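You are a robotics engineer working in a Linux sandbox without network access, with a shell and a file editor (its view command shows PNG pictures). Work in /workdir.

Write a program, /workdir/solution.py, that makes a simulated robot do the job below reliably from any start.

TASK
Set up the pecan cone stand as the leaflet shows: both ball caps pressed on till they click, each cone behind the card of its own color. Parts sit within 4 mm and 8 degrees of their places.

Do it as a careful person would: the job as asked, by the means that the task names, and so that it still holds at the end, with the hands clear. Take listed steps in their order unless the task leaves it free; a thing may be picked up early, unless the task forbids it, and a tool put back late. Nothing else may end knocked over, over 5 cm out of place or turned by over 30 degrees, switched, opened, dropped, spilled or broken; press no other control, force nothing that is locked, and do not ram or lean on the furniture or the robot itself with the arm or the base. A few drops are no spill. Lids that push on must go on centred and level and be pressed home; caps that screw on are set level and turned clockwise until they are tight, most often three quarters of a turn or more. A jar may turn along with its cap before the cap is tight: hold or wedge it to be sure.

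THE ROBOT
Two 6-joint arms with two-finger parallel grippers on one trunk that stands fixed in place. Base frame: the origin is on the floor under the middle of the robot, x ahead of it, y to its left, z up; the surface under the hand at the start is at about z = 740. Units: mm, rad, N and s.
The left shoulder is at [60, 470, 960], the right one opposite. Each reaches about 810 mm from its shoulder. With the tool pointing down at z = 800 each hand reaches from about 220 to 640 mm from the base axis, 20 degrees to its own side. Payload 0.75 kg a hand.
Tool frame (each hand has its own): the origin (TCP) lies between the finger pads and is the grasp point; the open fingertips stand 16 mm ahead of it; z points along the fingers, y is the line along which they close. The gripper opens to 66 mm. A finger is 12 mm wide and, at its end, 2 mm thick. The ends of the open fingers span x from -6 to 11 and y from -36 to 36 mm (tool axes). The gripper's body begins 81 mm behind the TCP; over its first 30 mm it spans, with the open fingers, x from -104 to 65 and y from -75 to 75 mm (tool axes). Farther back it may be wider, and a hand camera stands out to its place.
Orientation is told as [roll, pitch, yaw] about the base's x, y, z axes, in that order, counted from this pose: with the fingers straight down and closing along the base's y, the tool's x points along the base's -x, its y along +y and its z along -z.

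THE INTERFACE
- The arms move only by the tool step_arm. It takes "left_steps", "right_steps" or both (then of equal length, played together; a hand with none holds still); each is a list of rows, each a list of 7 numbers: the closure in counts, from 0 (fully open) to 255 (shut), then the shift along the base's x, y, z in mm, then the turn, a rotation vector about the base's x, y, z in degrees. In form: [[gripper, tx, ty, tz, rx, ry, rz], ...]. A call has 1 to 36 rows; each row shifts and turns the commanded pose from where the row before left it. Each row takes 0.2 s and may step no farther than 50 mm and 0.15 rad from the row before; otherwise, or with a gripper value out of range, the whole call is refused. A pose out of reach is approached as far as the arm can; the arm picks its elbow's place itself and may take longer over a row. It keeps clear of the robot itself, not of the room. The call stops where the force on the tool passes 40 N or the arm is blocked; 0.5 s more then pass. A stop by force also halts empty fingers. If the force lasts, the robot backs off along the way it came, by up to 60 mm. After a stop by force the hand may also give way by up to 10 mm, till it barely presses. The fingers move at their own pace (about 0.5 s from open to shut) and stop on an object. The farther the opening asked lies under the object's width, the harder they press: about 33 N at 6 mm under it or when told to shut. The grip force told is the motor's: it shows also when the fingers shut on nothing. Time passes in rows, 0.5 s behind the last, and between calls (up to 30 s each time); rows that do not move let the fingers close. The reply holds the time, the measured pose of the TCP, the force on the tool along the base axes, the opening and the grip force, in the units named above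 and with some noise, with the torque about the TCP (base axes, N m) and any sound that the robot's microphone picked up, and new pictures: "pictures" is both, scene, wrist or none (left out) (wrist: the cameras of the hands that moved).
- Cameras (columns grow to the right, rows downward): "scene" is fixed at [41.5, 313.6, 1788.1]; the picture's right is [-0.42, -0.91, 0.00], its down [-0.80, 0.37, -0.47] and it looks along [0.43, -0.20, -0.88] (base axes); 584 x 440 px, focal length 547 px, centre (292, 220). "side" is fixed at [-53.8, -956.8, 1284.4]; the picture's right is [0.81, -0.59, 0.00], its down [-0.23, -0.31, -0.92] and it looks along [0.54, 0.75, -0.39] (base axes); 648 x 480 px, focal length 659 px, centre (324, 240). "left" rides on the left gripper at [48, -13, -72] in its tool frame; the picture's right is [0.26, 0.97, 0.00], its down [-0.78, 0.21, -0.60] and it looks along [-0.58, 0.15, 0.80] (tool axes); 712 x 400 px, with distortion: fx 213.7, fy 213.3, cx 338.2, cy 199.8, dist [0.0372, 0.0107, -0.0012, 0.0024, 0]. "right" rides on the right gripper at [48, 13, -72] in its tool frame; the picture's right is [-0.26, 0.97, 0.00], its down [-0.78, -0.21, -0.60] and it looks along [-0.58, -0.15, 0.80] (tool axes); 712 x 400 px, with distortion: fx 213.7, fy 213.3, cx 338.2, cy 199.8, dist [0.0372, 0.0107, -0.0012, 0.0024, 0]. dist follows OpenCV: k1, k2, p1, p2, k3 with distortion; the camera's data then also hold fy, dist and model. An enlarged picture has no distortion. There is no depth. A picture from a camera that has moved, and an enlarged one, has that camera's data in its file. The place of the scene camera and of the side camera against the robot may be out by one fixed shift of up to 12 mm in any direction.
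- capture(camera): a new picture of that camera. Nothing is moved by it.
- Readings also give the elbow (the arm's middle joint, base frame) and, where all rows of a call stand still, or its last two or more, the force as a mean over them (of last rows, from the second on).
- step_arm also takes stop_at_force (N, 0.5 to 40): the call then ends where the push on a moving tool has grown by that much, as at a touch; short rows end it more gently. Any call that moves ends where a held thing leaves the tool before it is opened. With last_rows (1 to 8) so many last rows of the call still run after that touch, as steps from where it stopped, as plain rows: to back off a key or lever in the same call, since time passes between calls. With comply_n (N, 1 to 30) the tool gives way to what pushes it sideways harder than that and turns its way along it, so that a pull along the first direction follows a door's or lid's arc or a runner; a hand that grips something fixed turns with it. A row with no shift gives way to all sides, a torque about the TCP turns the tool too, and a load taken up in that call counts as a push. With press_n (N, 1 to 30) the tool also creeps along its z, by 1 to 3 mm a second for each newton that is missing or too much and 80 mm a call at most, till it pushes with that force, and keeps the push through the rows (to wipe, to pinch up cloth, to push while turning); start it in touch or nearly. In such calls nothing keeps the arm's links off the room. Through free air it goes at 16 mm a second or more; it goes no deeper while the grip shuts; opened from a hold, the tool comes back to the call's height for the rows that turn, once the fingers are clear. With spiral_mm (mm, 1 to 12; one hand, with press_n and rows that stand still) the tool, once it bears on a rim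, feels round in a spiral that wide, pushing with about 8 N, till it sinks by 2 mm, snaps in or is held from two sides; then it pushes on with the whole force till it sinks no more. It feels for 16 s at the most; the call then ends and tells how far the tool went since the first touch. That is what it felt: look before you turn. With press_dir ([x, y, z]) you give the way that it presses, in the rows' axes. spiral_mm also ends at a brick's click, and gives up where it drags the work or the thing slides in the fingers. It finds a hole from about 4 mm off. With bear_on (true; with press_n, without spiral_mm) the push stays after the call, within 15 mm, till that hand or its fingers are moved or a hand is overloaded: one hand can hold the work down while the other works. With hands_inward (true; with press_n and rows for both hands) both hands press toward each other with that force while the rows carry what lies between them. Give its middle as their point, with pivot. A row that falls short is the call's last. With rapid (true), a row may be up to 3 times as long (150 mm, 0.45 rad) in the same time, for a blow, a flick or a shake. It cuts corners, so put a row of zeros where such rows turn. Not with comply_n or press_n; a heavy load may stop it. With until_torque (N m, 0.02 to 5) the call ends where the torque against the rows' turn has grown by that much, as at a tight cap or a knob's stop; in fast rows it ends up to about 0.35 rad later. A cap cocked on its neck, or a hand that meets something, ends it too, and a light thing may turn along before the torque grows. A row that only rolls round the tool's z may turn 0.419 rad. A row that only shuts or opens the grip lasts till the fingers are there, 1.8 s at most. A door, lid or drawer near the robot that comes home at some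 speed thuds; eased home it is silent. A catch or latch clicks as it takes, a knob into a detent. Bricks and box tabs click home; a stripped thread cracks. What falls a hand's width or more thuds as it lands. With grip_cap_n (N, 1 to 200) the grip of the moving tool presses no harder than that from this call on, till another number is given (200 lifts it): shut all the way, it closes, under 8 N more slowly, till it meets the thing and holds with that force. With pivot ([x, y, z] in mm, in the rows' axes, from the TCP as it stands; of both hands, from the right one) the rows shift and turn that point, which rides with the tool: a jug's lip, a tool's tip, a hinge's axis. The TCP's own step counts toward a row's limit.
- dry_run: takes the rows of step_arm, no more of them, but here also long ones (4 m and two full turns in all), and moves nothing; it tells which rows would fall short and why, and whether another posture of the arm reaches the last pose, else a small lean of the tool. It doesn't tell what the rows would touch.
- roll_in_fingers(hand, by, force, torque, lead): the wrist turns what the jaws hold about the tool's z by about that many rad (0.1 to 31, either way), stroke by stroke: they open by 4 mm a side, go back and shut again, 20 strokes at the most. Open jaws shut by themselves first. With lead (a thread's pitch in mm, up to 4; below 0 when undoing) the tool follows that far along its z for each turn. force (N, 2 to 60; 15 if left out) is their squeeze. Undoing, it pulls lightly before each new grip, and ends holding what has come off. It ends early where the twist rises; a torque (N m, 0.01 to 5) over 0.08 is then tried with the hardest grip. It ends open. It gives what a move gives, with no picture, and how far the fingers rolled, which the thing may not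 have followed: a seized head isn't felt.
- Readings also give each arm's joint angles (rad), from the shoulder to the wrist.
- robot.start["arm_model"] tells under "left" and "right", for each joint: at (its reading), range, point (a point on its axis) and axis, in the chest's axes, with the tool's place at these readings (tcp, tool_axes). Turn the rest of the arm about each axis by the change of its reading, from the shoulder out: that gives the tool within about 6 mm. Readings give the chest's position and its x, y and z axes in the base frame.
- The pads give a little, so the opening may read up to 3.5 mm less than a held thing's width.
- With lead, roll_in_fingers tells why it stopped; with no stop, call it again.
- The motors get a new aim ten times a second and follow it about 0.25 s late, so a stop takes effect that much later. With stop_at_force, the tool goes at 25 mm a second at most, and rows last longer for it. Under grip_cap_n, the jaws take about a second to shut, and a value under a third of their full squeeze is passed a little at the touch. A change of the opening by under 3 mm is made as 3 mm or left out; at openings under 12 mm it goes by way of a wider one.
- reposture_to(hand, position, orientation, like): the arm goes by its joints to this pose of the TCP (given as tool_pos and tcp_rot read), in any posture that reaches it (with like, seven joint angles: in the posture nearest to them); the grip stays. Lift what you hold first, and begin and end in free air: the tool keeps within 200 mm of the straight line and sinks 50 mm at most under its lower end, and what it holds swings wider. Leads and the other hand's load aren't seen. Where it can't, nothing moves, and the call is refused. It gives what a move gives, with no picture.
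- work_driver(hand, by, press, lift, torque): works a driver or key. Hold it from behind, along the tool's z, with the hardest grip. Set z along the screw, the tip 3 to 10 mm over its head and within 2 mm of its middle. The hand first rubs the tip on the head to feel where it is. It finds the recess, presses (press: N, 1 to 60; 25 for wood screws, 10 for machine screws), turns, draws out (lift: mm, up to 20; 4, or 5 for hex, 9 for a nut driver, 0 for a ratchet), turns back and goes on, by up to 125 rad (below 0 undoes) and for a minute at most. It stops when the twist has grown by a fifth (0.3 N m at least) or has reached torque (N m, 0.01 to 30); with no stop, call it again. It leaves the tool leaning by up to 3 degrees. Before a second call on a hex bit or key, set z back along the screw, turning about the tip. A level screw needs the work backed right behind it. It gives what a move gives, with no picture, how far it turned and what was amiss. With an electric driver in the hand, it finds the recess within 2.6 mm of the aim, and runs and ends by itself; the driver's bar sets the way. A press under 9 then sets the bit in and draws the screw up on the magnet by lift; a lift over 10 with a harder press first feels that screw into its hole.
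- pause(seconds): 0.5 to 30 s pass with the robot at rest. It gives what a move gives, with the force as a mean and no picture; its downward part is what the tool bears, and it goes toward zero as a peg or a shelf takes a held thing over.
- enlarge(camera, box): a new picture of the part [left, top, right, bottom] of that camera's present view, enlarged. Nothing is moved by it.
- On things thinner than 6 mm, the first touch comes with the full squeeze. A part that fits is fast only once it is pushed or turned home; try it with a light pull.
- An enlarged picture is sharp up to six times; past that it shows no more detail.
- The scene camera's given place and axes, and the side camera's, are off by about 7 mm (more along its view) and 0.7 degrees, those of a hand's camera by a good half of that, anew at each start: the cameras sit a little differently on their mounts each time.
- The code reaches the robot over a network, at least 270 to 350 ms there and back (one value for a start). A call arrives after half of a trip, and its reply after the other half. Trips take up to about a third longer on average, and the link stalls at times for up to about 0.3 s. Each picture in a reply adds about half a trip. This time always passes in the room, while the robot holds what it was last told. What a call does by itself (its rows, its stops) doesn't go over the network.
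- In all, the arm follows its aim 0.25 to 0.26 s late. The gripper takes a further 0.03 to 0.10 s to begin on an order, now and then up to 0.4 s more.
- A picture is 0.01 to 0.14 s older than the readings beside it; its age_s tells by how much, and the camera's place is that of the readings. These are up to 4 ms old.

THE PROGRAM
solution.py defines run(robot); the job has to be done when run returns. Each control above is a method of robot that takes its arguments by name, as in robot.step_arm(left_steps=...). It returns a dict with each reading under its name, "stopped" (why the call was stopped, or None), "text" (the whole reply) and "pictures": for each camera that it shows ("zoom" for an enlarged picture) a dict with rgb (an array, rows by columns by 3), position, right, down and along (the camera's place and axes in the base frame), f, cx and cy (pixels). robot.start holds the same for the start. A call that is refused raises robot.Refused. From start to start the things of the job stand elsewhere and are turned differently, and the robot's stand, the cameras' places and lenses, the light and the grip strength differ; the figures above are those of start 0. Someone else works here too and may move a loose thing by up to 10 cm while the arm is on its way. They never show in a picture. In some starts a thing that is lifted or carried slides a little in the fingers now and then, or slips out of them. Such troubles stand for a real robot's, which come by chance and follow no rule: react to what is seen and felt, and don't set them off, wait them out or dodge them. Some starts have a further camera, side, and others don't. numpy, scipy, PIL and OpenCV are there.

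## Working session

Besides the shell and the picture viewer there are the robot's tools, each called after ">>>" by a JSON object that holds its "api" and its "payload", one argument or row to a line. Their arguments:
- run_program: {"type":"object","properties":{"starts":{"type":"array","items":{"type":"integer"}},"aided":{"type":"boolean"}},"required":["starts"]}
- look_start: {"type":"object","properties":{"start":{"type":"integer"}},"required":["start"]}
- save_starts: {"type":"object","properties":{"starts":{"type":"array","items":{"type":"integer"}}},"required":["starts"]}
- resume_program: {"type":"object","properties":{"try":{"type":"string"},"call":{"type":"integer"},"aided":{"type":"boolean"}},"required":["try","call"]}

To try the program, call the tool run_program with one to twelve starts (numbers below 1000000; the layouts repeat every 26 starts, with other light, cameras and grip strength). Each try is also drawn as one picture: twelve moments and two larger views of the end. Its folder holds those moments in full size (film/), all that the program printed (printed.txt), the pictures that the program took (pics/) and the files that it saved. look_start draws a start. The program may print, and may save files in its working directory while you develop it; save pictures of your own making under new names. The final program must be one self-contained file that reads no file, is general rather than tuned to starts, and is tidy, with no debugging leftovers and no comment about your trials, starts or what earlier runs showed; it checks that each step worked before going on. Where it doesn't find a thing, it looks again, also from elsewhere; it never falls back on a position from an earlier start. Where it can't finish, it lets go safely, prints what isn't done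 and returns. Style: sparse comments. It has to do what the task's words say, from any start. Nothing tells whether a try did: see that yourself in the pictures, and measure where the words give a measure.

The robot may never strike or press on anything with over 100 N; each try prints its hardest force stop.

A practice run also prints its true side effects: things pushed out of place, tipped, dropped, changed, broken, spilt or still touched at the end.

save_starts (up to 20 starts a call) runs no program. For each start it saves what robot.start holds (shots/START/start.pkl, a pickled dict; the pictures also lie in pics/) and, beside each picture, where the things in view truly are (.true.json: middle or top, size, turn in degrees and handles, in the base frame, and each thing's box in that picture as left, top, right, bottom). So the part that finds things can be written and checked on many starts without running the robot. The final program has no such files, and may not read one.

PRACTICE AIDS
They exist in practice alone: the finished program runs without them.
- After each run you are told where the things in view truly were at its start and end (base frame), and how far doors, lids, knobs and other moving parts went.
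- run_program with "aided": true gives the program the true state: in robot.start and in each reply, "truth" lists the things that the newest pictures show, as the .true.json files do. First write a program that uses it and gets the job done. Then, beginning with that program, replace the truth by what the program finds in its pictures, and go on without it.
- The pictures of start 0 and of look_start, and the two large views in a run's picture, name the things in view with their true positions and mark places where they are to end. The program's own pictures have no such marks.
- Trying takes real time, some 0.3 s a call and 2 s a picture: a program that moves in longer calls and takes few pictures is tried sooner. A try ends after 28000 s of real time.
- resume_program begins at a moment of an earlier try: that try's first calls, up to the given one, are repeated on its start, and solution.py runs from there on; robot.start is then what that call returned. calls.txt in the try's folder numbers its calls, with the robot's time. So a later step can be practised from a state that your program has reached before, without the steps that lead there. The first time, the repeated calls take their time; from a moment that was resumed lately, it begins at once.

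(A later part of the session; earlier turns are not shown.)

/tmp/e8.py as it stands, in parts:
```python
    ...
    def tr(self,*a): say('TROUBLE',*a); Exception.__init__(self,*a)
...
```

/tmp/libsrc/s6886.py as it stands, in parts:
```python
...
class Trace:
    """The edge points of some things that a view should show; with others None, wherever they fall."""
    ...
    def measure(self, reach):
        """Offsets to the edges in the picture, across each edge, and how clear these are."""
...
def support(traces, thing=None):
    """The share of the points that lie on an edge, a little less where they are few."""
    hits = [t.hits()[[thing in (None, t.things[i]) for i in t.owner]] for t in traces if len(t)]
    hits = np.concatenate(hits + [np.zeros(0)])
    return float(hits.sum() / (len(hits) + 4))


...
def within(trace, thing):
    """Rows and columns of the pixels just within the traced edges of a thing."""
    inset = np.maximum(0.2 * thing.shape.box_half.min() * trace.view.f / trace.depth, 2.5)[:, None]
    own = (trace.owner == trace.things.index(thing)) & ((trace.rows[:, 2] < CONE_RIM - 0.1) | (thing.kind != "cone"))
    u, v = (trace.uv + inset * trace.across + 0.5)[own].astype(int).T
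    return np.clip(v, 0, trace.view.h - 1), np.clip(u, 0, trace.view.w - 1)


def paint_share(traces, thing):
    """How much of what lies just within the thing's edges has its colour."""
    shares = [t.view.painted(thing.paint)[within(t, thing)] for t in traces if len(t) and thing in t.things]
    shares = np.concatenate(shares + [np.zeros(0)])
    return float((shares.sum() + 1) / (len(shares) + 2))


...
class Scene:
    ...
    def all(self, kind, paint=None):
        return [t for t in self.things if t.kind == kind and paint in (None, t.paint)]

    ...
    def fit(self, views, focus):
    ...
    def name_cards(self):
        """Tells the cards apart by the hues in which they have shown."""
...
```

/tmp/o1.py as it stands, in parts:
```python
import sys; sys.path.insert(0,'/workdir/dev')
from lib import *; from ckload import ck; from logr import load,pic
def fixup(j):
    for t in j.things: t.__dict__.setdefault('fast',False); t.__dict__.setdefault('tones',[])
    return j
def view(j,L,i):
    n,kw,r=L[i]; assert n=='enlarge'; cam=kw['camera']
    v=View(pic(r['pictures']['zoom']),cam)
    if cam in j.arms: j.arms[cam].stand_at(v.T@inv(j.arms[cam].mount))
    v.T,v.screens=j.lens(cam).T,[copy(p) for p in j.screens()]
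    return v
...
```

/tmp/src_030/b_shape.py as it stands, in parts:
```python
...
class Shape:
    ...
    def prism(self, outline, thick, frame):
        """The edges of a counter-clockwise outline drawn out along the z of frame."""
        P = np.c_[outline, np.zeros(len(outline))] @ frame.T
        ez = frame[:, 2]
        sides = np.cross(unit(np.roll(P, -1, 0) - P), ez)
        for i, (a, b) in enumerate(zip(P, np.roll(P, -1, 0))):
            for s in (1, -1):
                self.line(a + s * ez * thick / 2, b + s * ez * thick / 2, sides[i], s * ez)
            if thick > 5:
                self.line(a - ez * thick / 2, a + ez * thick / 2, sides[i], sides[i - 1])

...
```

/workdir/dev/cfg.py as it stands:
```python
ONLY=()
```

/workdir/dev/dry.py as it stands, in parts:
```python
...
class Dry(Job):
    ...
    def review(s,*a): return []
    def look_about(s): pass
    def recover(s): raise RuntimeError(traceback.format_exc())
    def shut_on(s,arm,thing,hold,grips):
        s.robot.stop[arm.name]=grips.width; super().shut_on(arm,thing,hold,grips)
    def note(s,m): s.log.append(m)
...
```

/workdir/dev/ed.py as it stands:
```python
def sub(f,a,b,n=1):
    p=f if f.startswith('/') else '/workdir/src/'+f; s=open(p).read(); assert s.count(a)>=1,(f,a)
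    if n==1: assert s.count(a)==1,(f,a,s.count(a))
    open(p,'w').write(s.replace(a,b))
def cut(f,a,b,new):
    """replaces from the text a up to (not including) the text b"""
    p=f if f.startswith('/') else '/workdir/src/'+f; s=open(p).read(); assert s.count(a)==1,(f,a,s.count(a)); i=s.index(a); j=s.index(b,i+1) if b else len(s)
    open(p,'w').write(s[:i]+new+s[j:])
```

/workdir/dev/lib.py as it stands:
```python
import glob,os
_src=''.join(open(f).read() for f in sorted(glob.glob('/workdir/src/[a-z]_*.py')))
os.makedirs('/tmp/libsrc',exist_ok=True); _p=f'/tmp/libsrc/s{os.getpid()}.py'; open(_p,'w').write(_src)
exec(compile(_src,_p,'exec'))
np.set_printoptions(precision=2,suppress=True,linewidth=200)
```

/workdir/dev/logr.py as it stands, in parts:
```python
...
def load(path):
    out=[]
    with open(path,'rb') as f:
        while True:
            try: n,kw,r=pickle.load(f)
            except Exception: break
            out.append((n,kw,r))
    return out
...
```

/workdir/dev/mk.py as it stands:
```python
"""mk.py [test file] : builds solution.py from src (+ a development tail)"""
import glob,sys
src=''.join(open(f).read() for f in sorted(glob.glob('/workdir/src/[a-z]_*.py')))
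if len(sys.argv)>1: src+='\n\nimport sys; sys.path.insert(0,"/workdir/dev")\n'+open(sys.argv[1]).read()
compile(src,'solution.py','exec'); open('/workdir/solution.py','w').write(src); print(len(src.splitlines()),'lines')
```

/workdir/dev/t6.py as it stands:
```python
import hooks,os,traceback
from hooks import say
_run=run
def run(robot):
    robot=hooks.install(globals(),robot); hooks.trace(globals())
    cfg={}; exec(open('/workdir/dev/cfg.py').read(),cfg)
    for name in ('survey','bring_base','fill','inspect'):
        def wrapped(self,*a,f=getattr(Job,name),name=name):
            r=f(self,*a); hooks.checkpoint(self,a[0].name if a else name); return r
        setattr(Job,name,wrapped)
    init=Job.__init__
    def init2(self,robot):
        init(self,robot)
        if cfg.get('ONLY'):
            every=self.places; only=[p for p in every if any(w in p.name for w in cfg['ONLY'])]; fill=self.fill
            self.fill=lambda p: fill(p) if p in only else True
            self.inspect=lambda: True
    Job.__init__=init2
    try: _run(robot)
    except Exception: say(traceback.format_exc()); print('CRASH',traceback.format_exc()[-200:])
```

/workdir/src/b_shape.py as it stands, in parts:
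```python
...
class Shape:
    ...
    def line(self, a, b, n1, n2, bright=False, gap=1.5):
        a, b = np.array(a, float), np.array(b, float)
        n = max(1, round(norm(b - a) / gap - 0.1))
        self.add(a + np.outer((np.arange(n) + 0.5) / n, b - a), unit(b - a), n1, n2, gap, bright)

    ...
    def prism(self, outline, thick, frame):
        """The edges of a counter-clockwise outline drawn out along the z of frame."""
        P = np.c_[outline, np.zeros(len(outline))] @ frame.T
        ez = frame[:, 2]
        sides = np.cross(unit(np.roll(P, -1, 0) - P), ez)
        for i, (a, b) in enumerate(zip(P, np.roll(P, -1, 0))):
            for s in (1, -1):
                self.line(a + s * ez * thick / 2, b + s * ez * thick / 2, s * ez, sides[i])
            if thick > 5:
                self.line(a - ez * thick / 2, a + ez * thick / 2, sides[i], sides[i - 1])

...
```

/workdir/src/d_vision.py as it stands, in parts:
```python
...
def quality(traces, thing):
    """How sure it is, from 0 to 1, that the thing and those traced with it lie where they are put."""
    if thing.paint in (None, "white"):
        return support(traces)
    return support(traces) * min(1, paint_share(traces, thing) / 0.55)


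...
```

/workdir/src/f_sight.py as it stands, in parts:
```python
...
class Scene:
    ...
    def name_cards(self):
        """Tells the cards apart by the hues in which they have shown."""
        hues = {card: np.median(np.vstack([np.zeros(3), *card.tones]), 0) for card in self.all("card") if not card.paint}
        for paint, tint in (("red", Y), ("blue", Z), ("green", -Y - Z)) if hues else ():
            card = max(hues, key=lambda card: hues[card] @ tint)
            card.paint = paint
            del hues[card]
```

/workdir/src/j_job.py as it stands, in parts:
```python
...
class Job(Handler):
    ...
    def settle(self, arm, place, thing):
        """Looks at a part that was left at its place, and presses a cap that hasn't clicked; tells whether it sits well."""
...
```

```bash
cd /workdir; for k in cap cone post; do echo $k; grep -h -A3 "grasp .*$k at" runs/030_*/dev.txt runs/029_*/dev.txt | grep look | sed 's/.*\([lr]b\[[^]]*\]\).*/\1/' | tr -s ' ' | awk '{printf "%s ", $NF}'; echo; done
cat > /tmp/o2.py <<'EOF'
exec(open('/tmp/o1.py').read().split("if __name__")[0])
import re
# card hues and paint shares over the looks that follow the last cone
for run in ('030_start27','030_start37','030_start30'):
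    L=load(f'runs/{run}/log.pkl'); txt=open(f'runs/{run}/dev.txt').read()
    cks=[(int(a),b) for a,b in re.findall(r'\[(\d+)\] CHECKPOINT (.*) wall',txt)]
    n0=[n for n,w in cks if w=='bring_base'][-1]
    j=fixup(ck(globals(),run,n0)); cards=j.all('card'); true=[c.paint for c in cards]
    for c in cards: c.paint=None
    i=next(i for i in range(n0+1,len(L)) if L[i][0]=='enlarge'); j.arms[L[i][1]['camera']].width=22
    v=view(j,L,i); j.fit([v],{j.all('rack')[0]:2})
    print(run,true,[(len(np.vstack(c.tones)),np.median(np.vstack(c.tones),0).round(2)) for c in cards if len(np.vstack(c.tones))])
    j.name_cards(); print([c.paint for c in cards],[round(paint_share([Trace(v,[c],j.things)],c),2) for c in cards])
    n1=[n for n,w in cks if 'card' in w or 'cone' in w][-1]
    if run!='030_start30':
        j=fixup(ck(globals(),run,n1))
        for i in range(n1+1,len(L)):
            if L[i][0]=='enlarge':
                v=view(j,L,i); print('  ',v.camera,[(c.paint,len(t),round(support([t]),2),round(paint_share([t],c),2)) for c in j.all('card') for t in [Trace(v,[c],j.things)]])
EOF
OMP_NUM_THREADS=1 python3 /tmp/o2.py
```

```text
cap
0.4] -0.1] -0.1] -0.1] -0.5] 0.2] -1.4] 0.7] 1.5] 1.8] ] 4.1] 
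cone
] -0.2] 0.6] 0.3] 0.1] -0.6] ] -0.5] -0.5] 0.1] -0.9] -0.5] -0.8] -0.5] -0.1] 
post
-1.6] 0.3] -0.5] -0.1] 
030_start27 ['blue', 'red', 'green'] [(19, array([ 4.94, -0.19,  0.43], dtype=float32)), (41, array([ 4.75,  0.97, -0.57], dtype=float32)), (35, array([ 4.5 , -0.16, -0.84], dtype=float32))]
['blue', 'red', 'green'] [0.81, 0.19, 0.54]
   right [('blue', 37, 0.22, 0.21), ('red', 43, 0.52, 0.16), ('green', 35, 0.44, 0.38)]
   scene [('blue', 33, 0.59, 0.43), ('red', 31, 0.61, 0.12), ('green', 34, 0.6, 0.92)]
   side [('blue', 40, 0.58, 0.02), ('red', 40, 0.88, 0.21), ('green', 38, 0.9, 0.23)]
   scene [('blue', 33, 0.59, 0.43), ('red', 31, 0.6, 0.09), ('green', 34, 0.59, 0.92)]
   side [('blue', 40, 0.55, 0.02), ('red', 40, 0.88, 0.21), ('green', 38, 0.9, 0.23)]
   scene [('blue', 37, 0.59, 0.54), ('red', 17, 0.52, 0.26), ('green', 35, 0.56, 0.97)]
   scene [('blue', 31, 0.69, 0.48), ('red', 29, 0.61, 0.03), ('green', 31, 0.62, 0.91)]
   scene [('blue', 25, 0.79, 0.56), ('red', 0, 0.0, 0.5), ('green', 4, 0.42, 0.5)]
   side [('blue', 0, 0.0, 0.5), ('red', 3, 0.29, 0.2), ('green', 0, 0.0, 0.5)]
   side [('blue', 26, 0.49, 0.04), ('red', 28, 0.65, 0.03), ('green', 26, 0.83, 0.04)]
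   side [('blue', 26, 0.49, 0.04), ('red', 28, 0.71, 0.03), ('green', 26, 0.84, 0.04)]
   right [('blue', 60, 0.32, 0.19), ('red', 9, 0.4, 0.36), ('green', 70, 0.53, 0.56)]
   right [('blue', 28, 0.25, 0.43), ('red', 14, 0.62, 0.62), ('green', 0, 0.0, 0.5)]
   left [('blue', 0, 0.0, 0.5), ('red', 0, 0.0, 0.5), ('green', 0, 0.0, 0.5)]
   left [('blue', 0, 0.0, 0.5), ('red', 0, 0.0, 0.5), ('green', 0, 0.0, 0.5)]
   right [('blue', 0, 0.0, 0.5), ('red', 0, 0.0, 0.5), ('green', 0, 0.0, 0.5)]
   left [('blue', 0, 0.0, 0.5), ('red', 0, 0.0, 0.5), ('green', 0, 0.0, 0.5)]
   right [('blue', 0, 0.0, 0.5), ('red', 0, 0.0, 0.5), ('green', 0, 0.0, 0.5)]
   right [('blue', 0, 0.0, 0.5), ('red', 0, 0.0, 0.5), ('green', 0, 0.0, 0.5)]
   right [('blue', 0, 0.0, 0.5), ('red', 0, 0.0, 0.5), ('green', 0, 0.0, 0.5)]
   left [('blue', 0, 0.0, 0.5), ('red', 0, 0.0, 0.5), ('green', 0, 0.0, 0.5)]
   left [('blue', 0, 0.0, 0.5), ('red', 0, 0.0, 0.5), ('green', 0, 0.0, 0.5)]
   left [('blue', 0, 0.0, 0.5), ('red', 0, 0.0, 0.5), ('green', 0, 0.0, 0.5)]
   scene [('blue', 37, 0.59, 0.54), ('red', 17, 0.55, 0.21), ('green', 35, 0.56, 0.97)]
   scene [('blue', 31, 0.68, 0.48), ('red', 29, 0.6, 0.03), ('green', 31, 0.63, 0.91)]
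   scene [('blue', 25, 0.79, 0.59), ('red', 0, 0.0, 0.5), ('green', 4, 0.42, 0.5)]
   side [('blue', 0, 0.0, 0.5), ('red', 3, 0.3, 0.2), ('green', 0, 0.0, 0.5)]
   side [('blue', 26, 0.5, 0.04), ('red', 28, 0.65, 0.03), ('green', 26, 0.84, 0.04)]
   side [('blue', 26, 0.49, 0.04), ('red', 28, 0.71, 0.03), ('green', 26, 0.84, 0.04)]
   right [('blue', 61, 0.29, 0.19), ('red', 14, 0.49, 0.31), ('green', 70, 0.55, 0.56)]
   right [('blue', 25, 0.16, 0.19), ('red', 16, 0.59, 0.72), ('green', 0, 0.0, 0.5)]
   left [('blue', 0, 0.0, 0.5), ('red', 0, 0.0, 0.5), ('green', 0, 0.0, 0.5)]
   left [('blue', 0, 0.0, 0.5), ('red', 0, 0.0, 0.5), ('green', 0, 0.0, 0.5)]
   right [('blue', 0, 0.0, 0.5), ('red', 0, 0.0, 0.5), ('green', 0, 0.0, 0.5)]
   left [('blue', 0, 0.0, 0.5), ('red', 0, 0.0, 0.5), ('green', 0, 0.0, 0.5)]
   right [('blue', 0, 0.0, 0.5), ('red', 0, 0.0, 0.5), ('green', 0, 0.0, 0.5)]
   right [('blue', 0, 0.0, 0.5), ('red', 0, 0.0, 0.5), ('green', 0, 0.0, 0.5)]
   right [('blue', 0, 0.0, 0.5), ('red', 0, 0.0, 0.5), ('green', 0, 0.0, 0.5)]
   left [('blue', 0, 0.0, 0.5), ('red', 0, 0.0, 0.5), ('green', 0, 0.0, 0.5)]
   left [('blue', 0, 0.0, 0.5), ('red', 0, 0.0, 0.5), ('green', 0, 0.0, 0.5)]
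   left [('blue', 0, 0.0, 0.5), ('red', 0, 0.0, 0.5), ('green', 0, 0.0, 0.5)]
   scene [('blue', 37, 0.59, 0.54), ('red', 17, 0.52, 0.16), ('green', 35, 0.56, 0.97)]
   scene [('blue', 31, 0.69, 0.48), ('red', 29, 0.59, 0.03), ('green', 31, 0.62, 0.91)]
   scene [('blue', 25, 0.79, 0.59), ('red', 0, 0.0, 0.5), ('green', 4, 0.42, 0.5)]
   side [('blue', 0, 0.0, 0.5), ('red', 3, 0.3, 0.2), ('green', 0, 0.0, 0.5)]
   side [('blue', 26, 0.48, 0.04), ('red', 28, 0.65, 0.03), ('green', 26, 0.84, 0.04)]
   side [('blue', 26, 0.48, 0.04), ('red', 28, 0.68, 0.03), ('green', 26, 0.84, 0.04)]
   right [('blue', 63, 0.32, 0.23), ('red', 9, 0.39, 0.27), ('green', 71, 0.57, 0.55)]
   right [('blue', 26, 0.23, 0.39), ('red', 17, 0.64, 0.63), ('green', 0, 0.0, 0.5)]
   left [('blue', 0, 0.0, 0.5), ('red', 0, 0.0, 0.5), ('green', 0, 0.0, 0.5)]
   left [('blue', 0, 0.0, 0.5), ('red', 0, 0.0, 0.5), ('green', 0, 0.0, 0.5)]
   right [('blue', 0, 0.0, 0.5), ('red', 0, 0.0, 0.5), ('green', 0, 0.0, 0.5)]
   left [('blue', 0, 0.0, 0.5), ('red', 0, 0.0, 0.5), ('green', 0, 0.0, 0.5)]
   right [('blue', 0, 0.0, 0.5), ('red', 0, 0.0, 0.5), ('green', 0, 0.0, 0.5)]
   right [('blue', 0, 0.0, 0.5), ('red', 0, 0.0, 0.5), ('green', 0, 0.0, 0.5)]
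   right [('blue', 0, 0.0, 0.5), ('red', 0, 0.0, 0.5), ('green', 0, 0.0, 0.5)]
   left [('blue', 0, 0.0, 0.5), ('red', 0, 0.0, 0.5), ('green', 0, 0.0, 0.5)]
   left [('blue', 0, 0.0, 0.5), ('red', 0, 0.0, 0.5), ('green', 0, 0.0, 0.5)]
   left [('blue', 0, 0.0, 0.5), ('red', 0, 0.0, 0.5), ('green', 0, 0.0, 0.5)]
   scene [('blue', 37, 0.59, 0.54), ('red', 17, 0.55, 0.21), ('green', 35, 0.56, 0.97)]
   scene [('blue', 31, 0.69, 0.48), ('red', 29, 0.59, 0.03), ('green', 31, 0.63, 0.91)]
   scene [('blue', 25, 0.79, 0.59), ('red', 0, 0.0, 0.5), ('green', 4, 0.42, 0.5)]
   side [('blue', 0, 0.0, 0.5), ('red', 3, 0.3, 0.2), ('green', 0, 0.0, 0.5)]
   side [('blue', 26, 0.5, 0.04), ('red', 28, 0.65, 0.03), ('green', 26, 0.83, 0.04)]
   side [('blue', 26, 0.49, 0.04), ('red', 28, 0.71, 0.03), ('green', 26, 0.84, 0.04)]
   right [('blue', 59, 0.31, 0.23), ('red', 23, 0.58, 0.24), ('green', 68, 0.54, 0.54)]
   right [('blue', 25, 0.23, 0.44), ('red', 16, 0.62, 0.67), ('green', 0, 0.0, 0.5)]
   left [('blue', 0, 0.0, 0.5), ('red', 0, 0.0, 0.5), ('green', 0, 0.0, 0.5)]
   left [('blue', 0, 0.0, 0.5), ('red', 0, 0.0, 0.5), ('green', 0, 0.0, 0.5)]
   right [('blue', 0, 0.0, 0.5), ('red', 0, 0.0, 0.5), ('green', 0, 0.0, 0.5)]
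   left [('blue', 0, 0.0, 0.5), ('red', 0, 0.0, 0.5), ('green', 0, 0.0, 0.5)]
   right [('blue', 0, 0.0, 0.5), ('red', 0, 0.0, 0.5), ('green', 0, 0.0, 0.5)]
   right [('blue', 0, 0.0, 0.5), ('red', 0, 0.0, 0.5), ('green', 0, 0.0, 0.5)]
   right [('blue', 0, 0.0, 0.5), ('red', 0, 0.0, 0.5), ('green', 0, 0.0, 0.5)]
   left [('blue', 0, 0.0, 0.5), ('red', 0, 0.0, 0.5), ('green', 0, 0.0, 0.5)]
   left [('blue', 0, 0.0, 0.5), ('red', 0, 0.0, 0.5), ('green', 0, 0.0, 0.5)]
   left [('blue', 0, 0.0, 0.5), ('red', 0, 0.0, 0.5), ('green', 0, 0.0, 0.5)]
   scene [('blue', 37, 0.59, 0.56), ('red', 17, 0.51, 0.26), ('green', 35, 0.56, 0.97)]
   scene [('blue', 31, 0.68, 0.48), ('red', 29, 0.6, 0.03), ('green', 31, 0.63, 0.91)]
   scene [('blue', 25, 0.79, 0.56), ('red', 0, 0.0, 0.5), ('green', 4, 0.42, 0.5)]
   side [('blue', 0, 0.0, 0.5), ('red', 3, 0.29, 0.2), ('green', 0, 0.0, 0.5)]
   side [('blue', 26, 0.5, 0.04), ('red', 28, 0.65, 0.03), ('green', 26, 0.83, 0.04)]
   side [('blue', 26, 0.5, 0.04), ('red', 28, 0.65, 0.03), ('green', 26, 0.84, 0.04)]
   right [('blue', 56, 0.27, 0.19), ('red', 4, 0.36, 0.33), ('green', 70, 0.53, 0.54)]
   right [('blue', 26, 0.24, 0.43), ('red', 15, 0.62, 0.59), ('green', 0, 0.0, 0.5)]
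   left [('blue', 0, 0.0, 0.5), ('red', 0, 0.0, 0.5), ('green', 0, 0.0, 0.5)]
   left [('blue', 0, 0.0, 0.5), ('red', 0, 0.0, 0.5), ('green', 0, 0.0, 0.5)]
   right [('blue', 0, 0.0, 0.5), ('red', 0, 0.0, 0.5), ('green', 0, 0.0, 0.5)]
   left [('blue', 0, 0.0, 0.5), ('red', 0, 0.0, 0.5), ('green', 0, 0.0, 0.5)]
   right [('blue', 0, 0.0, 0.5), ('red', 0, 0.0, 0.5), ('green', 0, 0.0, 0.5)]
   right [('blue', 0, 0.0, 0.5), ('red', 0, 0.0, 0.5), ('green', 0, 0.0, 0.5)]
   right [('blue', 0, 0.0, 0.5), ('red', 0, 0.0, 0.5), ('green', 0, 0.0, 0.5)]
   left [('blue', 0, 0.0, 0.5), ('red', 0, 0.0, 0.5), ('green', 0, 0.0, 0.5)]
   left [('blue', 0, 0.0, 0.5), ('red', 0, 0.0, 0.5), ('green', 0, 0.0, 0.5)]
   left [('blue', 0, 0.0, 0.5), ('red', 0, 0.0, 0.5), ('green', 0, 0.0, 0.5)]
   scene [('blue', 37, 0.59, 0.54), ('red', 17, 0.48, 0.21), ('green', 35, 0.56, 0.97)]
   scene [('blue', 31, 0.69, 0.48), ('red', 29, 0.6, 0.03), ('green', 31, 0.63, 0.91)]
   scene [('blue', 25, 0.79, 0.59), ('red', 0, 0.0, 0.5), ('green', 4, 0.42, 0.5)]
   side [('blue', 0, 0.0, 0.5), ('red', 3, 0.3, 0.2), ('green', 0, 0.0, 0.5)]
   side [('blue', 26, 0.49, 0.04), ('red', 28, 0.59, 0.03), ('green', 26, 0.83, 0.04)]
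   side [('blue', 26, 0.49, 0.04), ('red', 28, 0.74, 0.03), ('green', 26, 0.84, 0.04)]
   right [('blue', 61, 0.29, 0.24), ('red', 23, 0.6, 0.32), ('green', 68, 0.56, 0.56)]
   right [('blue', 28, 0.27, 0.4), ('red', 12, 0.57, 0.79), ('green', 0, 0.0, 0.5)]
   left [('blue', 0, 0.0, 0.5), ('red', 0, 0.0, 0.5), ('green', 0, 0.0, 0.5)]
   left [('blue', 0, 0.0, 0.5), ('red', 0, 0.0, 0.5), ('green', 0, 0.0, 0.5)]
   right [('blue', 0, 0.0, 0.5), ('red', 0, 0.0, 0.5), ('green', 0, 0.0, 0.5)]
   left [('blue', 0, 0.0, 0.5), ('red', 0, 0.0, 0.5), ('green', 0, 0.0, 0.5)]
   right [('blue', 0, 0.0, 0.5), ('red', 0, 0.0, 0.5), ('green', 0, 0.0, 0.5)]
   right [('blue', 0, 0.0, 0.5), ('red', 0, 0.0, 0.5), ('green', 0, 0.0, 0.5)]
   right [('blue', 0, 0.0, 0.5), ('red', 0, 0.0, 0.5), ('green', 0, 0.0, 0.5)]
   left [('blue', 0, 0.0, 0.5), ('red', 0, 0.0, 0.5), ('green', 0, 0.0, 0.5)]
   left [('blue', 0, 0.0, 0.5), ('red', 0, 0.0, 0.5), ('green', 0, 0.0, 0.5)]
   left [('blue', 0, 0.0, 0.5), ('red', 0, 0.0, 0.5), ('green', 0, 0.0, 0.5)]
   scene [('blue', 37, 0.59, 0.54), ('red', 17, 0.51, 0.21), ('green', 35, 0.56, 0.97)]
   scene [('blue', 31, 0.69, 0.48), ('red', 29, 0.59, 0.03), ('green', 31, 0.63, 0.91)]
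   scene [('blue', 25, 0.79, 0.59), ('red', 0, 0.0, 0.5), ('green', 4, 0.42, 0.5)]
   side [('blue', 0, 0.0, 0.5), ('red', 3, 0.29, 0.2), ('green', 0, 0.0, 0.5)]
   side [('blue', 26, 0.49, 0.04), ('red', 28, 0.59, 0.03), ('green', 26, 0.83, 0.04)]
   side [('blue', 26, 0.49, 0.04), ('red', 28, 0.68, 0.03), ('green', 26, 0.84, 0.04)]
   right [('blue', 59, 0.32, 0.2), ('red', 12, 0.36, 0.29), ('green', 70, 0.52, 0.56)]
   right [('blue', 27, 0.25, 0.34), ('red', 13, 0.59, 0.73), ('green', 0, 0.0, 0.5)]
   left [('blue', 0, 0.0, 0.5), ('red', 0, 0.0, 0.5), ('green', 0, 0.0, 0.5)]
   left [('blue', 0, 0.0, 0.5), ('red', 0, 0.0, 0.5), ('green', 0, 0.0, 0.5)]
   right [('blue', 0, 0.0, 0.5), ('red', 0, 0.0, 0.5), ('green', 0, 0.0, 0.5)]
   left [('blue', 0, 0.0, 0.5), ('red', 0, 0.0, 0.5), ('green', 0, 0.0, 0.5)]
   right [('blue', 0, 0.0, 0.5), ('red', 0, 0.0, 0.5), ('green', 0, 0.0, 0.5)]
   right [('blue', 0, 0.0, 0.5), ('red', 0, 0.0, 0.5), ('green', 0, 0.0, 0.5)]
   right [('blue', 0, 0.0, 0.5), ('red', 0, 0.0, 0.5), ('green', 0, 0.0, 0.5)]
   left [('blue', 0, 0.0, 0.5), ('red', 0, 0.0, 0.5), ('green', 0, 0.0, 0.5)]
   left [('blue', 0, 0.0, 0.5), ('red', 0, 0.0, 0.5), ('green', 0, 0.0, 0.5)]
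   left [('blue', 0, 0.0, 0.5), ('red', 0, 0.0, 0.5), ('green', 0, 0.0, 0.5)]
   scene [('blue', 37, 0.59, 0.56), ('red', 17, 0.56, 0.21), ('green', 35, 0.56, 0.97)]
   scene [('blue', 31, 0.68, 0.48), ('red', 29, 0.6, 0.06), ('green', 31, 0.63, 0.91)]
   scene [('blue', 25, 0.79, 0.59), ('red', 0, 0.0, 0.5), ('green', 4, 0.42, 0.5)]
   side [('blue', 0, 0.0, 0.5), ('red', 3, 0.3, 0.2), ('green', 0, 0.0, 0.5)]
   side [('blue', 26, 0.48, 0.04), ('red', 28, 0.68, 0.03), ('green', 26, 0.83, 0.04)]
   side [('blue', 26, 0.49, 0.04), ('red', 28, 0.71, 0.03), ('green', 26, 0.84, 0.04)]
   right [('blue', 62, 0.33, 0.25), ('red', 7, 0.25, 0.33), ('green', 71, 0.52, 0.55)]
   right [('blue', 27, 0.09, 0.28), ('red', 10, 0.47, 0.83), ('green', 0, 0.0, 0.5)]
   left [('blue', 0, 0.0, 0.5), ('red', 0, 0.0, 0.5), ('green', 0, 0.0, 0.5)]
   left [('blue', 0, 0.0, 0.5), ('red', 0, 0.0, 0.5), ('green', 0, 0.0, 0.5)]
   right [('blue', 0, 0.0, 0.5), ('red', 0, 0.0, 0.5), ('green', 0, 0.0, 0.5)]
   left [('blue', 0, 0.0, 0.5), ('red', 0, 0.0, 0.5), ('green', 0, 0.0, 0.5)]
   right [('blue', 0, 0.0, 0.5), ('red', 0, 0.0, 0.5), ('green', 0, 0.0, 0.5)]
   right [('blue', 0, 0.0, 0.5), ('red', 0, 0.0, 0.5), ('green', 0, 0.0, 0.5)]
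   right [('blue', 0, 0.0, 0.5), ('red', 0, 0.0, 0.5), ('green', 0, 0.0, 0.5)]
   left [('blue', 0, 0.0, 0.5), ('red', 0, 0.0, 0.5), ('green', 0, 0.0, 0.5)]
   left [('blue', 0, 0.0, 0.5), ('red', 0, 0.0, 0.5), ('green', 0, 0.0, 0.5)]
   left [('blue', 0, 0.0, 0.5), ('red', 0, 0.0, 0.5), ('green', 0, 0.0, 0.5)]
030_start37 ['blue', 'red', 'green'] [(39, array([ 4.85,  0.27, -0.32], dtype=float32)), (40, array([ 4.61,  0.88, -0.59], dtype=float32)), (35, array([ 4.37, -0.1 , -0.85], dtype=float32))]
['blue', 'red', 'green'] [0.41, 0.02, 0.38]
   right [('blue', 37, 0.5, 0.38), ('red', 42, 0.19, 0.11), ('green', 34, 0.26, 0.5)]
   scene [('blue', 32, 0.47, 0.35), ('red', 25, 0.54, 0.07), ('green', 26, 0.58, 0.96)]
   side [('blue', 54, 0.45, 0.41), ('red', 47, 0.8, 0.33), ('green', 53, 0.8, 0.95)]
   scene [('blue', 32, 0.48, 0.35), ('red', 25, 0.53, 0.15), ('green', 26, 0.58, 0.96)]
   side [('blue', 54, 0.45, 0.48), ('red', 47, 0.8, 0.35), ('green', 53, 0.78, 0.96)]
030_start30 ['blue', 'red', 'green'] [(51, array([ 4.7 ,  0.29, -0.16], dtype=float32)), (42, array([ 4.29,  1.15, -0.52], dtype=float32)), (36, array([ 4.11, -0.18, -0.84], dtype=float32))]
['blue', 'red', 'green'] [0.38, 0.18, 0.66]
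```

```bash
cd /workdir; cat > /tmp/o3.py <<'EOF'
exec(open('/tmp/o1.py').read().split("if __name__")[0])
import re
ims=[]
for run in ('030_start27','030_start37','030_start30'):
    L=load(f'runs/{run}/log.pkl'); txt=open(f'runs/{run}/dev.txt').read()
    cks=[(int(a),b) for a,b in re.findall(r'\[(\d+)\] CHECKPOINT (.*) wall',txt)]
    n0=[n for n,w in cks if w=='bring_base'][-1]
    j=fixup(ck(globals(),run,n0)); cards=j.all('card')
    i=next(i for i in range(n0+1,len(L)) if L[i][0]=='enlarge'); j.arms[L[i][1]['camera']].width=22
    v=view(j,L,i); j.fit([v],{j.all('rack')[0]:2})
    im=v.rgb.copy(); pts=[]
    for c in cards:
        r,u=within(Trace(v,[c],j.things),c); pts+=list(zip(u,r))
    pts=np.array(pts); x0,y0=np.maximum(pts.min(0)-20,0); x1,y1=pts.max(0)+20
    s=600/(x1-x0); im=cv2.resize(im[y0:y1,x0:x1],None,fx=s,fy=s,interpolation=cv2.INTER_CUBIC)
    for u,r in pts: cv2.circle(im,(int((u-x0+.5)*s),int((r-y0+.5)*s)),2,(255,0,255),-1)
    ims.append(im[:420])
H=max(i.shape[0] for i in ims); cv2.imwrite('/tmp/m.png',np.hstack([np.pad(i,((0,H-i.shape[0]),(0,0),(0,0))) for i in ims])[...,::-1])
EOF
OMP_NUM_THREADS=1 python3 /tmp/o3.py
```

```text
(no output)
```

View /tmp/m.png

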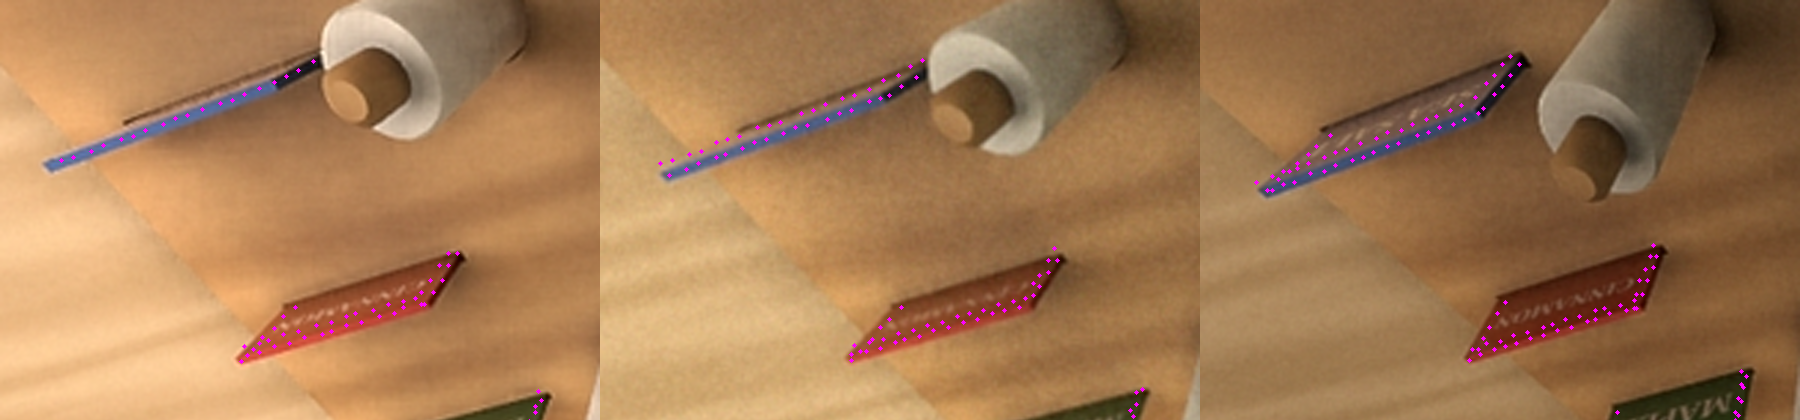

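```bash
cd /workdir; cat > /tmp/fix4.py <<'EOF'
import sys; sys.path.insert(0,'/workdir/dev')
from ed import *
sub('b_shape.py','self.line(a + s * ez * thick / 2, b + s * ez * thick / 2, s * ez, sides[i])','self.line(a + s * ez * thick / 2, b + s * ez * thick / 2, sides[i], s * ez)')
sub('d_vision.py','''    if thing.paint in (None, "white"):
''','''    if thing.paint in (None, "white") or thing.kind == "card":
''')
EOF
python3 /tmp/fix4.py; cat > /tmp/o2.py <<'EOF'
exec(open('/tmp/o1.py').read().split("if __name__")[0])
import re
for run in ('030_start27','030_start37','030_start30','030_start0'):
    L=load(f'runs/{run}/log.pkl'); txt=open(f'runs/{run}/dev.txt').read()
    cks=[(int(a),b) for a,b in re.findall(r'\[(\d+)\] CHECKPOINT (.*) wall',txt)]
    n0=[n for n,w in cks if w=='bring_base'][-1]
    j=fixup(ck(globals(),run,n0)); cards=j.all('card'); true=[c.paint for c in cards]
    for c in cards: c.paint=None
    ii=[i for i in range(n0+1,len(L)) if L[i][0]=='enlarge'][:3]; j.arms[L[ii[0]][1]['camera']].width=22
    for i in ii:
        v=view(j,L,i); j.fit([v],{j.all('rack')[0]:2})
        print(run,v.camera,[(len(c.tones[-1]),np.median(c.tones[-1],0)[1:].round(2).tolist()) for c in cards if c.tones and len(c.tones[-1])])
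    j.name_cards(); print([c.paint for c in cards])
EOF
OMP_NUM_THREADS=1 python3 /tmp/o2.py | sed 's/\(\.[0-9][0-9]\)[0-9]*/\1/g'
```

```text
030_start27 right [(19, [-0.18, 0.43]), (41, [1.00, -0.43]), (35, [0.07, -0.75])]
030_start27 scene [(31, [0.27, -0.05]), (30, [0.87, -0.46]), (30, [0.17, -0.66])]
030_start27 side [(16, [0.09, 0.23])]
['blue', 'red', 'green']
030_start37 right [(39, [-0.15, 0.34]), (40, [0.89, -0.5]), (35, [0.07, -0.76])]
030_start37 scene [(31, [0.18, -0.03]), (31, [0.83, -0.47]), (31, [0.07, -0.66])]
030_start37 side [(40, [0.20, -0.0]), (41, [0.98, -0.52]), (41, [-0.0, -0.73])]
['blue', 'red', 'green']
030_start30 right [(51, [-0.21, 0.40]), (42, [0.94, -0.46]), (36, [0.01, -0.79])]
030_start30 scene [(33, [0.17, -0.00]), (30, [0.05, -0.64])]
030_start30 side []
['blue', 'red', 'green']
030_start0 right [(44, [-0.10, 0.38]), (38, [0.99, -0.44]), (34, [0.10, -0.74])]
030_start0 scene [(28, [0.20, 0.02]), (12, [0.87, -0.47])]
030_start0 side [(39, [0.00, 0.31]), (39, [1.24, -0.51]), (38, [-0.14, -0.81])]
['blue', 'red', 'green']
```

```bash
cd /workdir; sed -i 's/("green", -Y - Z)) if hues else ():/("green", -Y - Z))[:len(hues)]:/' src/f_sight.py; cat > /tmp/o4.py <<'EOF'
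exec(open('/tmp/o1.py').read().split("if __name__")[0])
import re
for run in ('030_start27','030_start37','030_start30'):
    L=load(f'runs/{run}/log.pkl'); txt=open(f'runs/{run}/dev.txt').read()
    cks=[(int(a),b) for a,b in re.findall(r'\[(\d+)\] CHECKPOINT (.*) wall',txt)]
    out=[]
    for n,w in cks:
        if any(k in w for k in ('cap','red front cone','post')):
            j=fixup(ck(globals(),run,n)); t=next(p for p in j.places if p.name==w).thing
            if t is None or L[n-2][0]!='enlarge': continue
            v=view(j,L,n-2); tr=Trace(v,[t],j.things); o,c=tr.measure(5); mm=o*tr.depth/v.f
            A=np.c_[np.ones(len(o)),tr.across]; s=np.linalg.lstsq(A*c[:,None],mm*c,rcond=None)[0]
            out.append(f'{t.kind} {s[0]:.2f} ({v.f/tr.depth.mean():.1f}px/mm)')
    print(run,out)
EOF
OMP_NUM_THREADS=1 python3 /tmp/o4.py
```

```text
030_start27 ['cap -0.04 (2.8px/mm)', 'cap -0.01 (3.2px/mm)', 'post -0.00 (2.4px/mm)', 'post -0.01 (3.3px/mm)', 'cone -0.02 (3.0px/mm)']
030_start37 ['cap 0.05 (3.1px/mm)', 'cap 0.08 (2.9px/mm)', 'post 0.03 (2.6px/mm)', 'post 0.01 (3.3px/mm)', 'cone -0.16 (3.3px/mm)']
030_start30 ['cap 0.05 (3.2px/mm)', 'cap -0.04 (3.4px/mm)', 'post -0.01 (3.1px/mm)', 'post -0.02 (2.6px/mm)', 'cone -0.06 (2.9px/mm)']
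```

```bash
cd /workdir; export OMP_NUM_THREADS=1; python3 - <<'EOF'
import sys; sys.path.insert(0,'/workdir/dev')
from ed import *
sub('/workdir/dev/dry.py',"    def look_about(s): pass\n","    def look_about(s): pass\n    def name_cards(s):\n        for c,p in zip(s.all('card'),('blue','red','green')): c.paint=p\n")
EOF
cat dev/off.py | head -30; (timeout 500 python3 dev/dry.py 3 > /tmp/d1.txt 2>&1 &) ; timeout 500 python3 dev/dry.py 8 2>&1 | tail -20; sleep 20; tail -20 /tmp/d1.txt
```

```text
"""offline scenes"""
import pickle,cv2,numpy as np
from fake import Fake
def scene(G,n,cls=None):
    S=pickle.load(open('/workdir/dev/scenes.pkl','rb'))[n]; c=(cls or G['Cell'])(Fake(G,n)); c.edge=S['edge']; c.lost=[]
    for k,p,T in S['things']:
        if k=='rack':
            g=G['stocked_rack'](); G['put'](g,T); c.things+=g
        elif k not in('board','post','card'): c.things.append(G['Thing'](k,p,T))
    c.parks={name:c.parking_places(arm)[0] for name,arm in c.arms.items()}
    return c
COL={'red':(220,30,30),'green':(0,160,0),'blue':(30,60,220),'white':(120,120,120),'dark':(60,30,0),None:(190,130,50)}
def top(c,title='',extra=(),s=.36):
    im=np.full((int(800*s),int(1180*s),3),255,np.uint8); px=lambda P:np.round(np.c_[600-P[:,1],900-P[:,0]]*s*16).astype(np.int32)
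    cv2.line(im,*map(tuple,px(np.array([[c.edge,600],[c.edge,-600]]))),(0,0,0),1,cv2.LINE_AA,4)
    for y in (470,-470):
        for r in (521,625): cv2.circle(im,tuple(px(np.array([[60,y]]))[0]),int(r*s*16),(215,215,215),1,cv2.LINE_AA,4)
    for t in list(c.things)+list(extra):
        for k in t.shape.corners:
            cv2.polylines(im,[cv2.convexHull(px(k@t.T[:3,:3].T+t.T[:3,3]))],True,COL[t.paint] if t in c.things else (200,0,200),1,cv2.LINE_AA,4)
        if t.kind=='base': cv2.line(im,*map(tuple,px(np.array([[-90,-72,0],[90,-72,0]])@t.T[:3,:3].T+t.T[:3,3])),(200,0,200),2,cv2.LINE_AA,4)
    cv2.putText(im,title,(im.shape[1]-150,16),0,.5,(0,0,0)); cv2.rectangle(im,(0,0),(im.shape[1]-1,im.shape[0]-1),(0,0,0))
    return im
8 ok 64s calls 375 rows 3201 pics 275
   L:shelf10 lay(271,308,0) L:shelf20 lay(260,308,10) L:base0 slid(396,7,-36) R:board20 >20 R:board20 >20 L:shelf10 >10 L:shelf10 >10 R:cap10 >10 R:cap10 >10 L:cone29 >50 L:cone29 >50 L:cone29 >50 R:post30 >30 R:post30 >30 R:sign30 hand >30 L:cone1 >80 L:cone9 >70 L:cone17 >70 R:card20 >24 R:card10 >16 R:card20 >24
3 ok 64s calls 392 rows 3595 pics 284
   L:shelf10 lay(271,330,0) L:shelf10 lay(282,330,10) L:base30 slid(522,54,-109) L:base15 slid(387,24,-19) R:board10 >10 R:board30 >30 L:shelf10 >10 L:shelf10 >10 R:cap0 >0 R:cap20 >20 L:cone29 >50 L:cone29 >50 L:cone29 >50 R:post30 >30 R:post40 >40 R:sign30 hand >30 L:cone1 >80 L:cone9 >70 L:cone17 >70 R:card20 >24 R:card10 >16 R:card20 >24
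```

```bash
cd /workdir; python3 dev/mk.py dev/t6.py
```

```text
2387 lines
```

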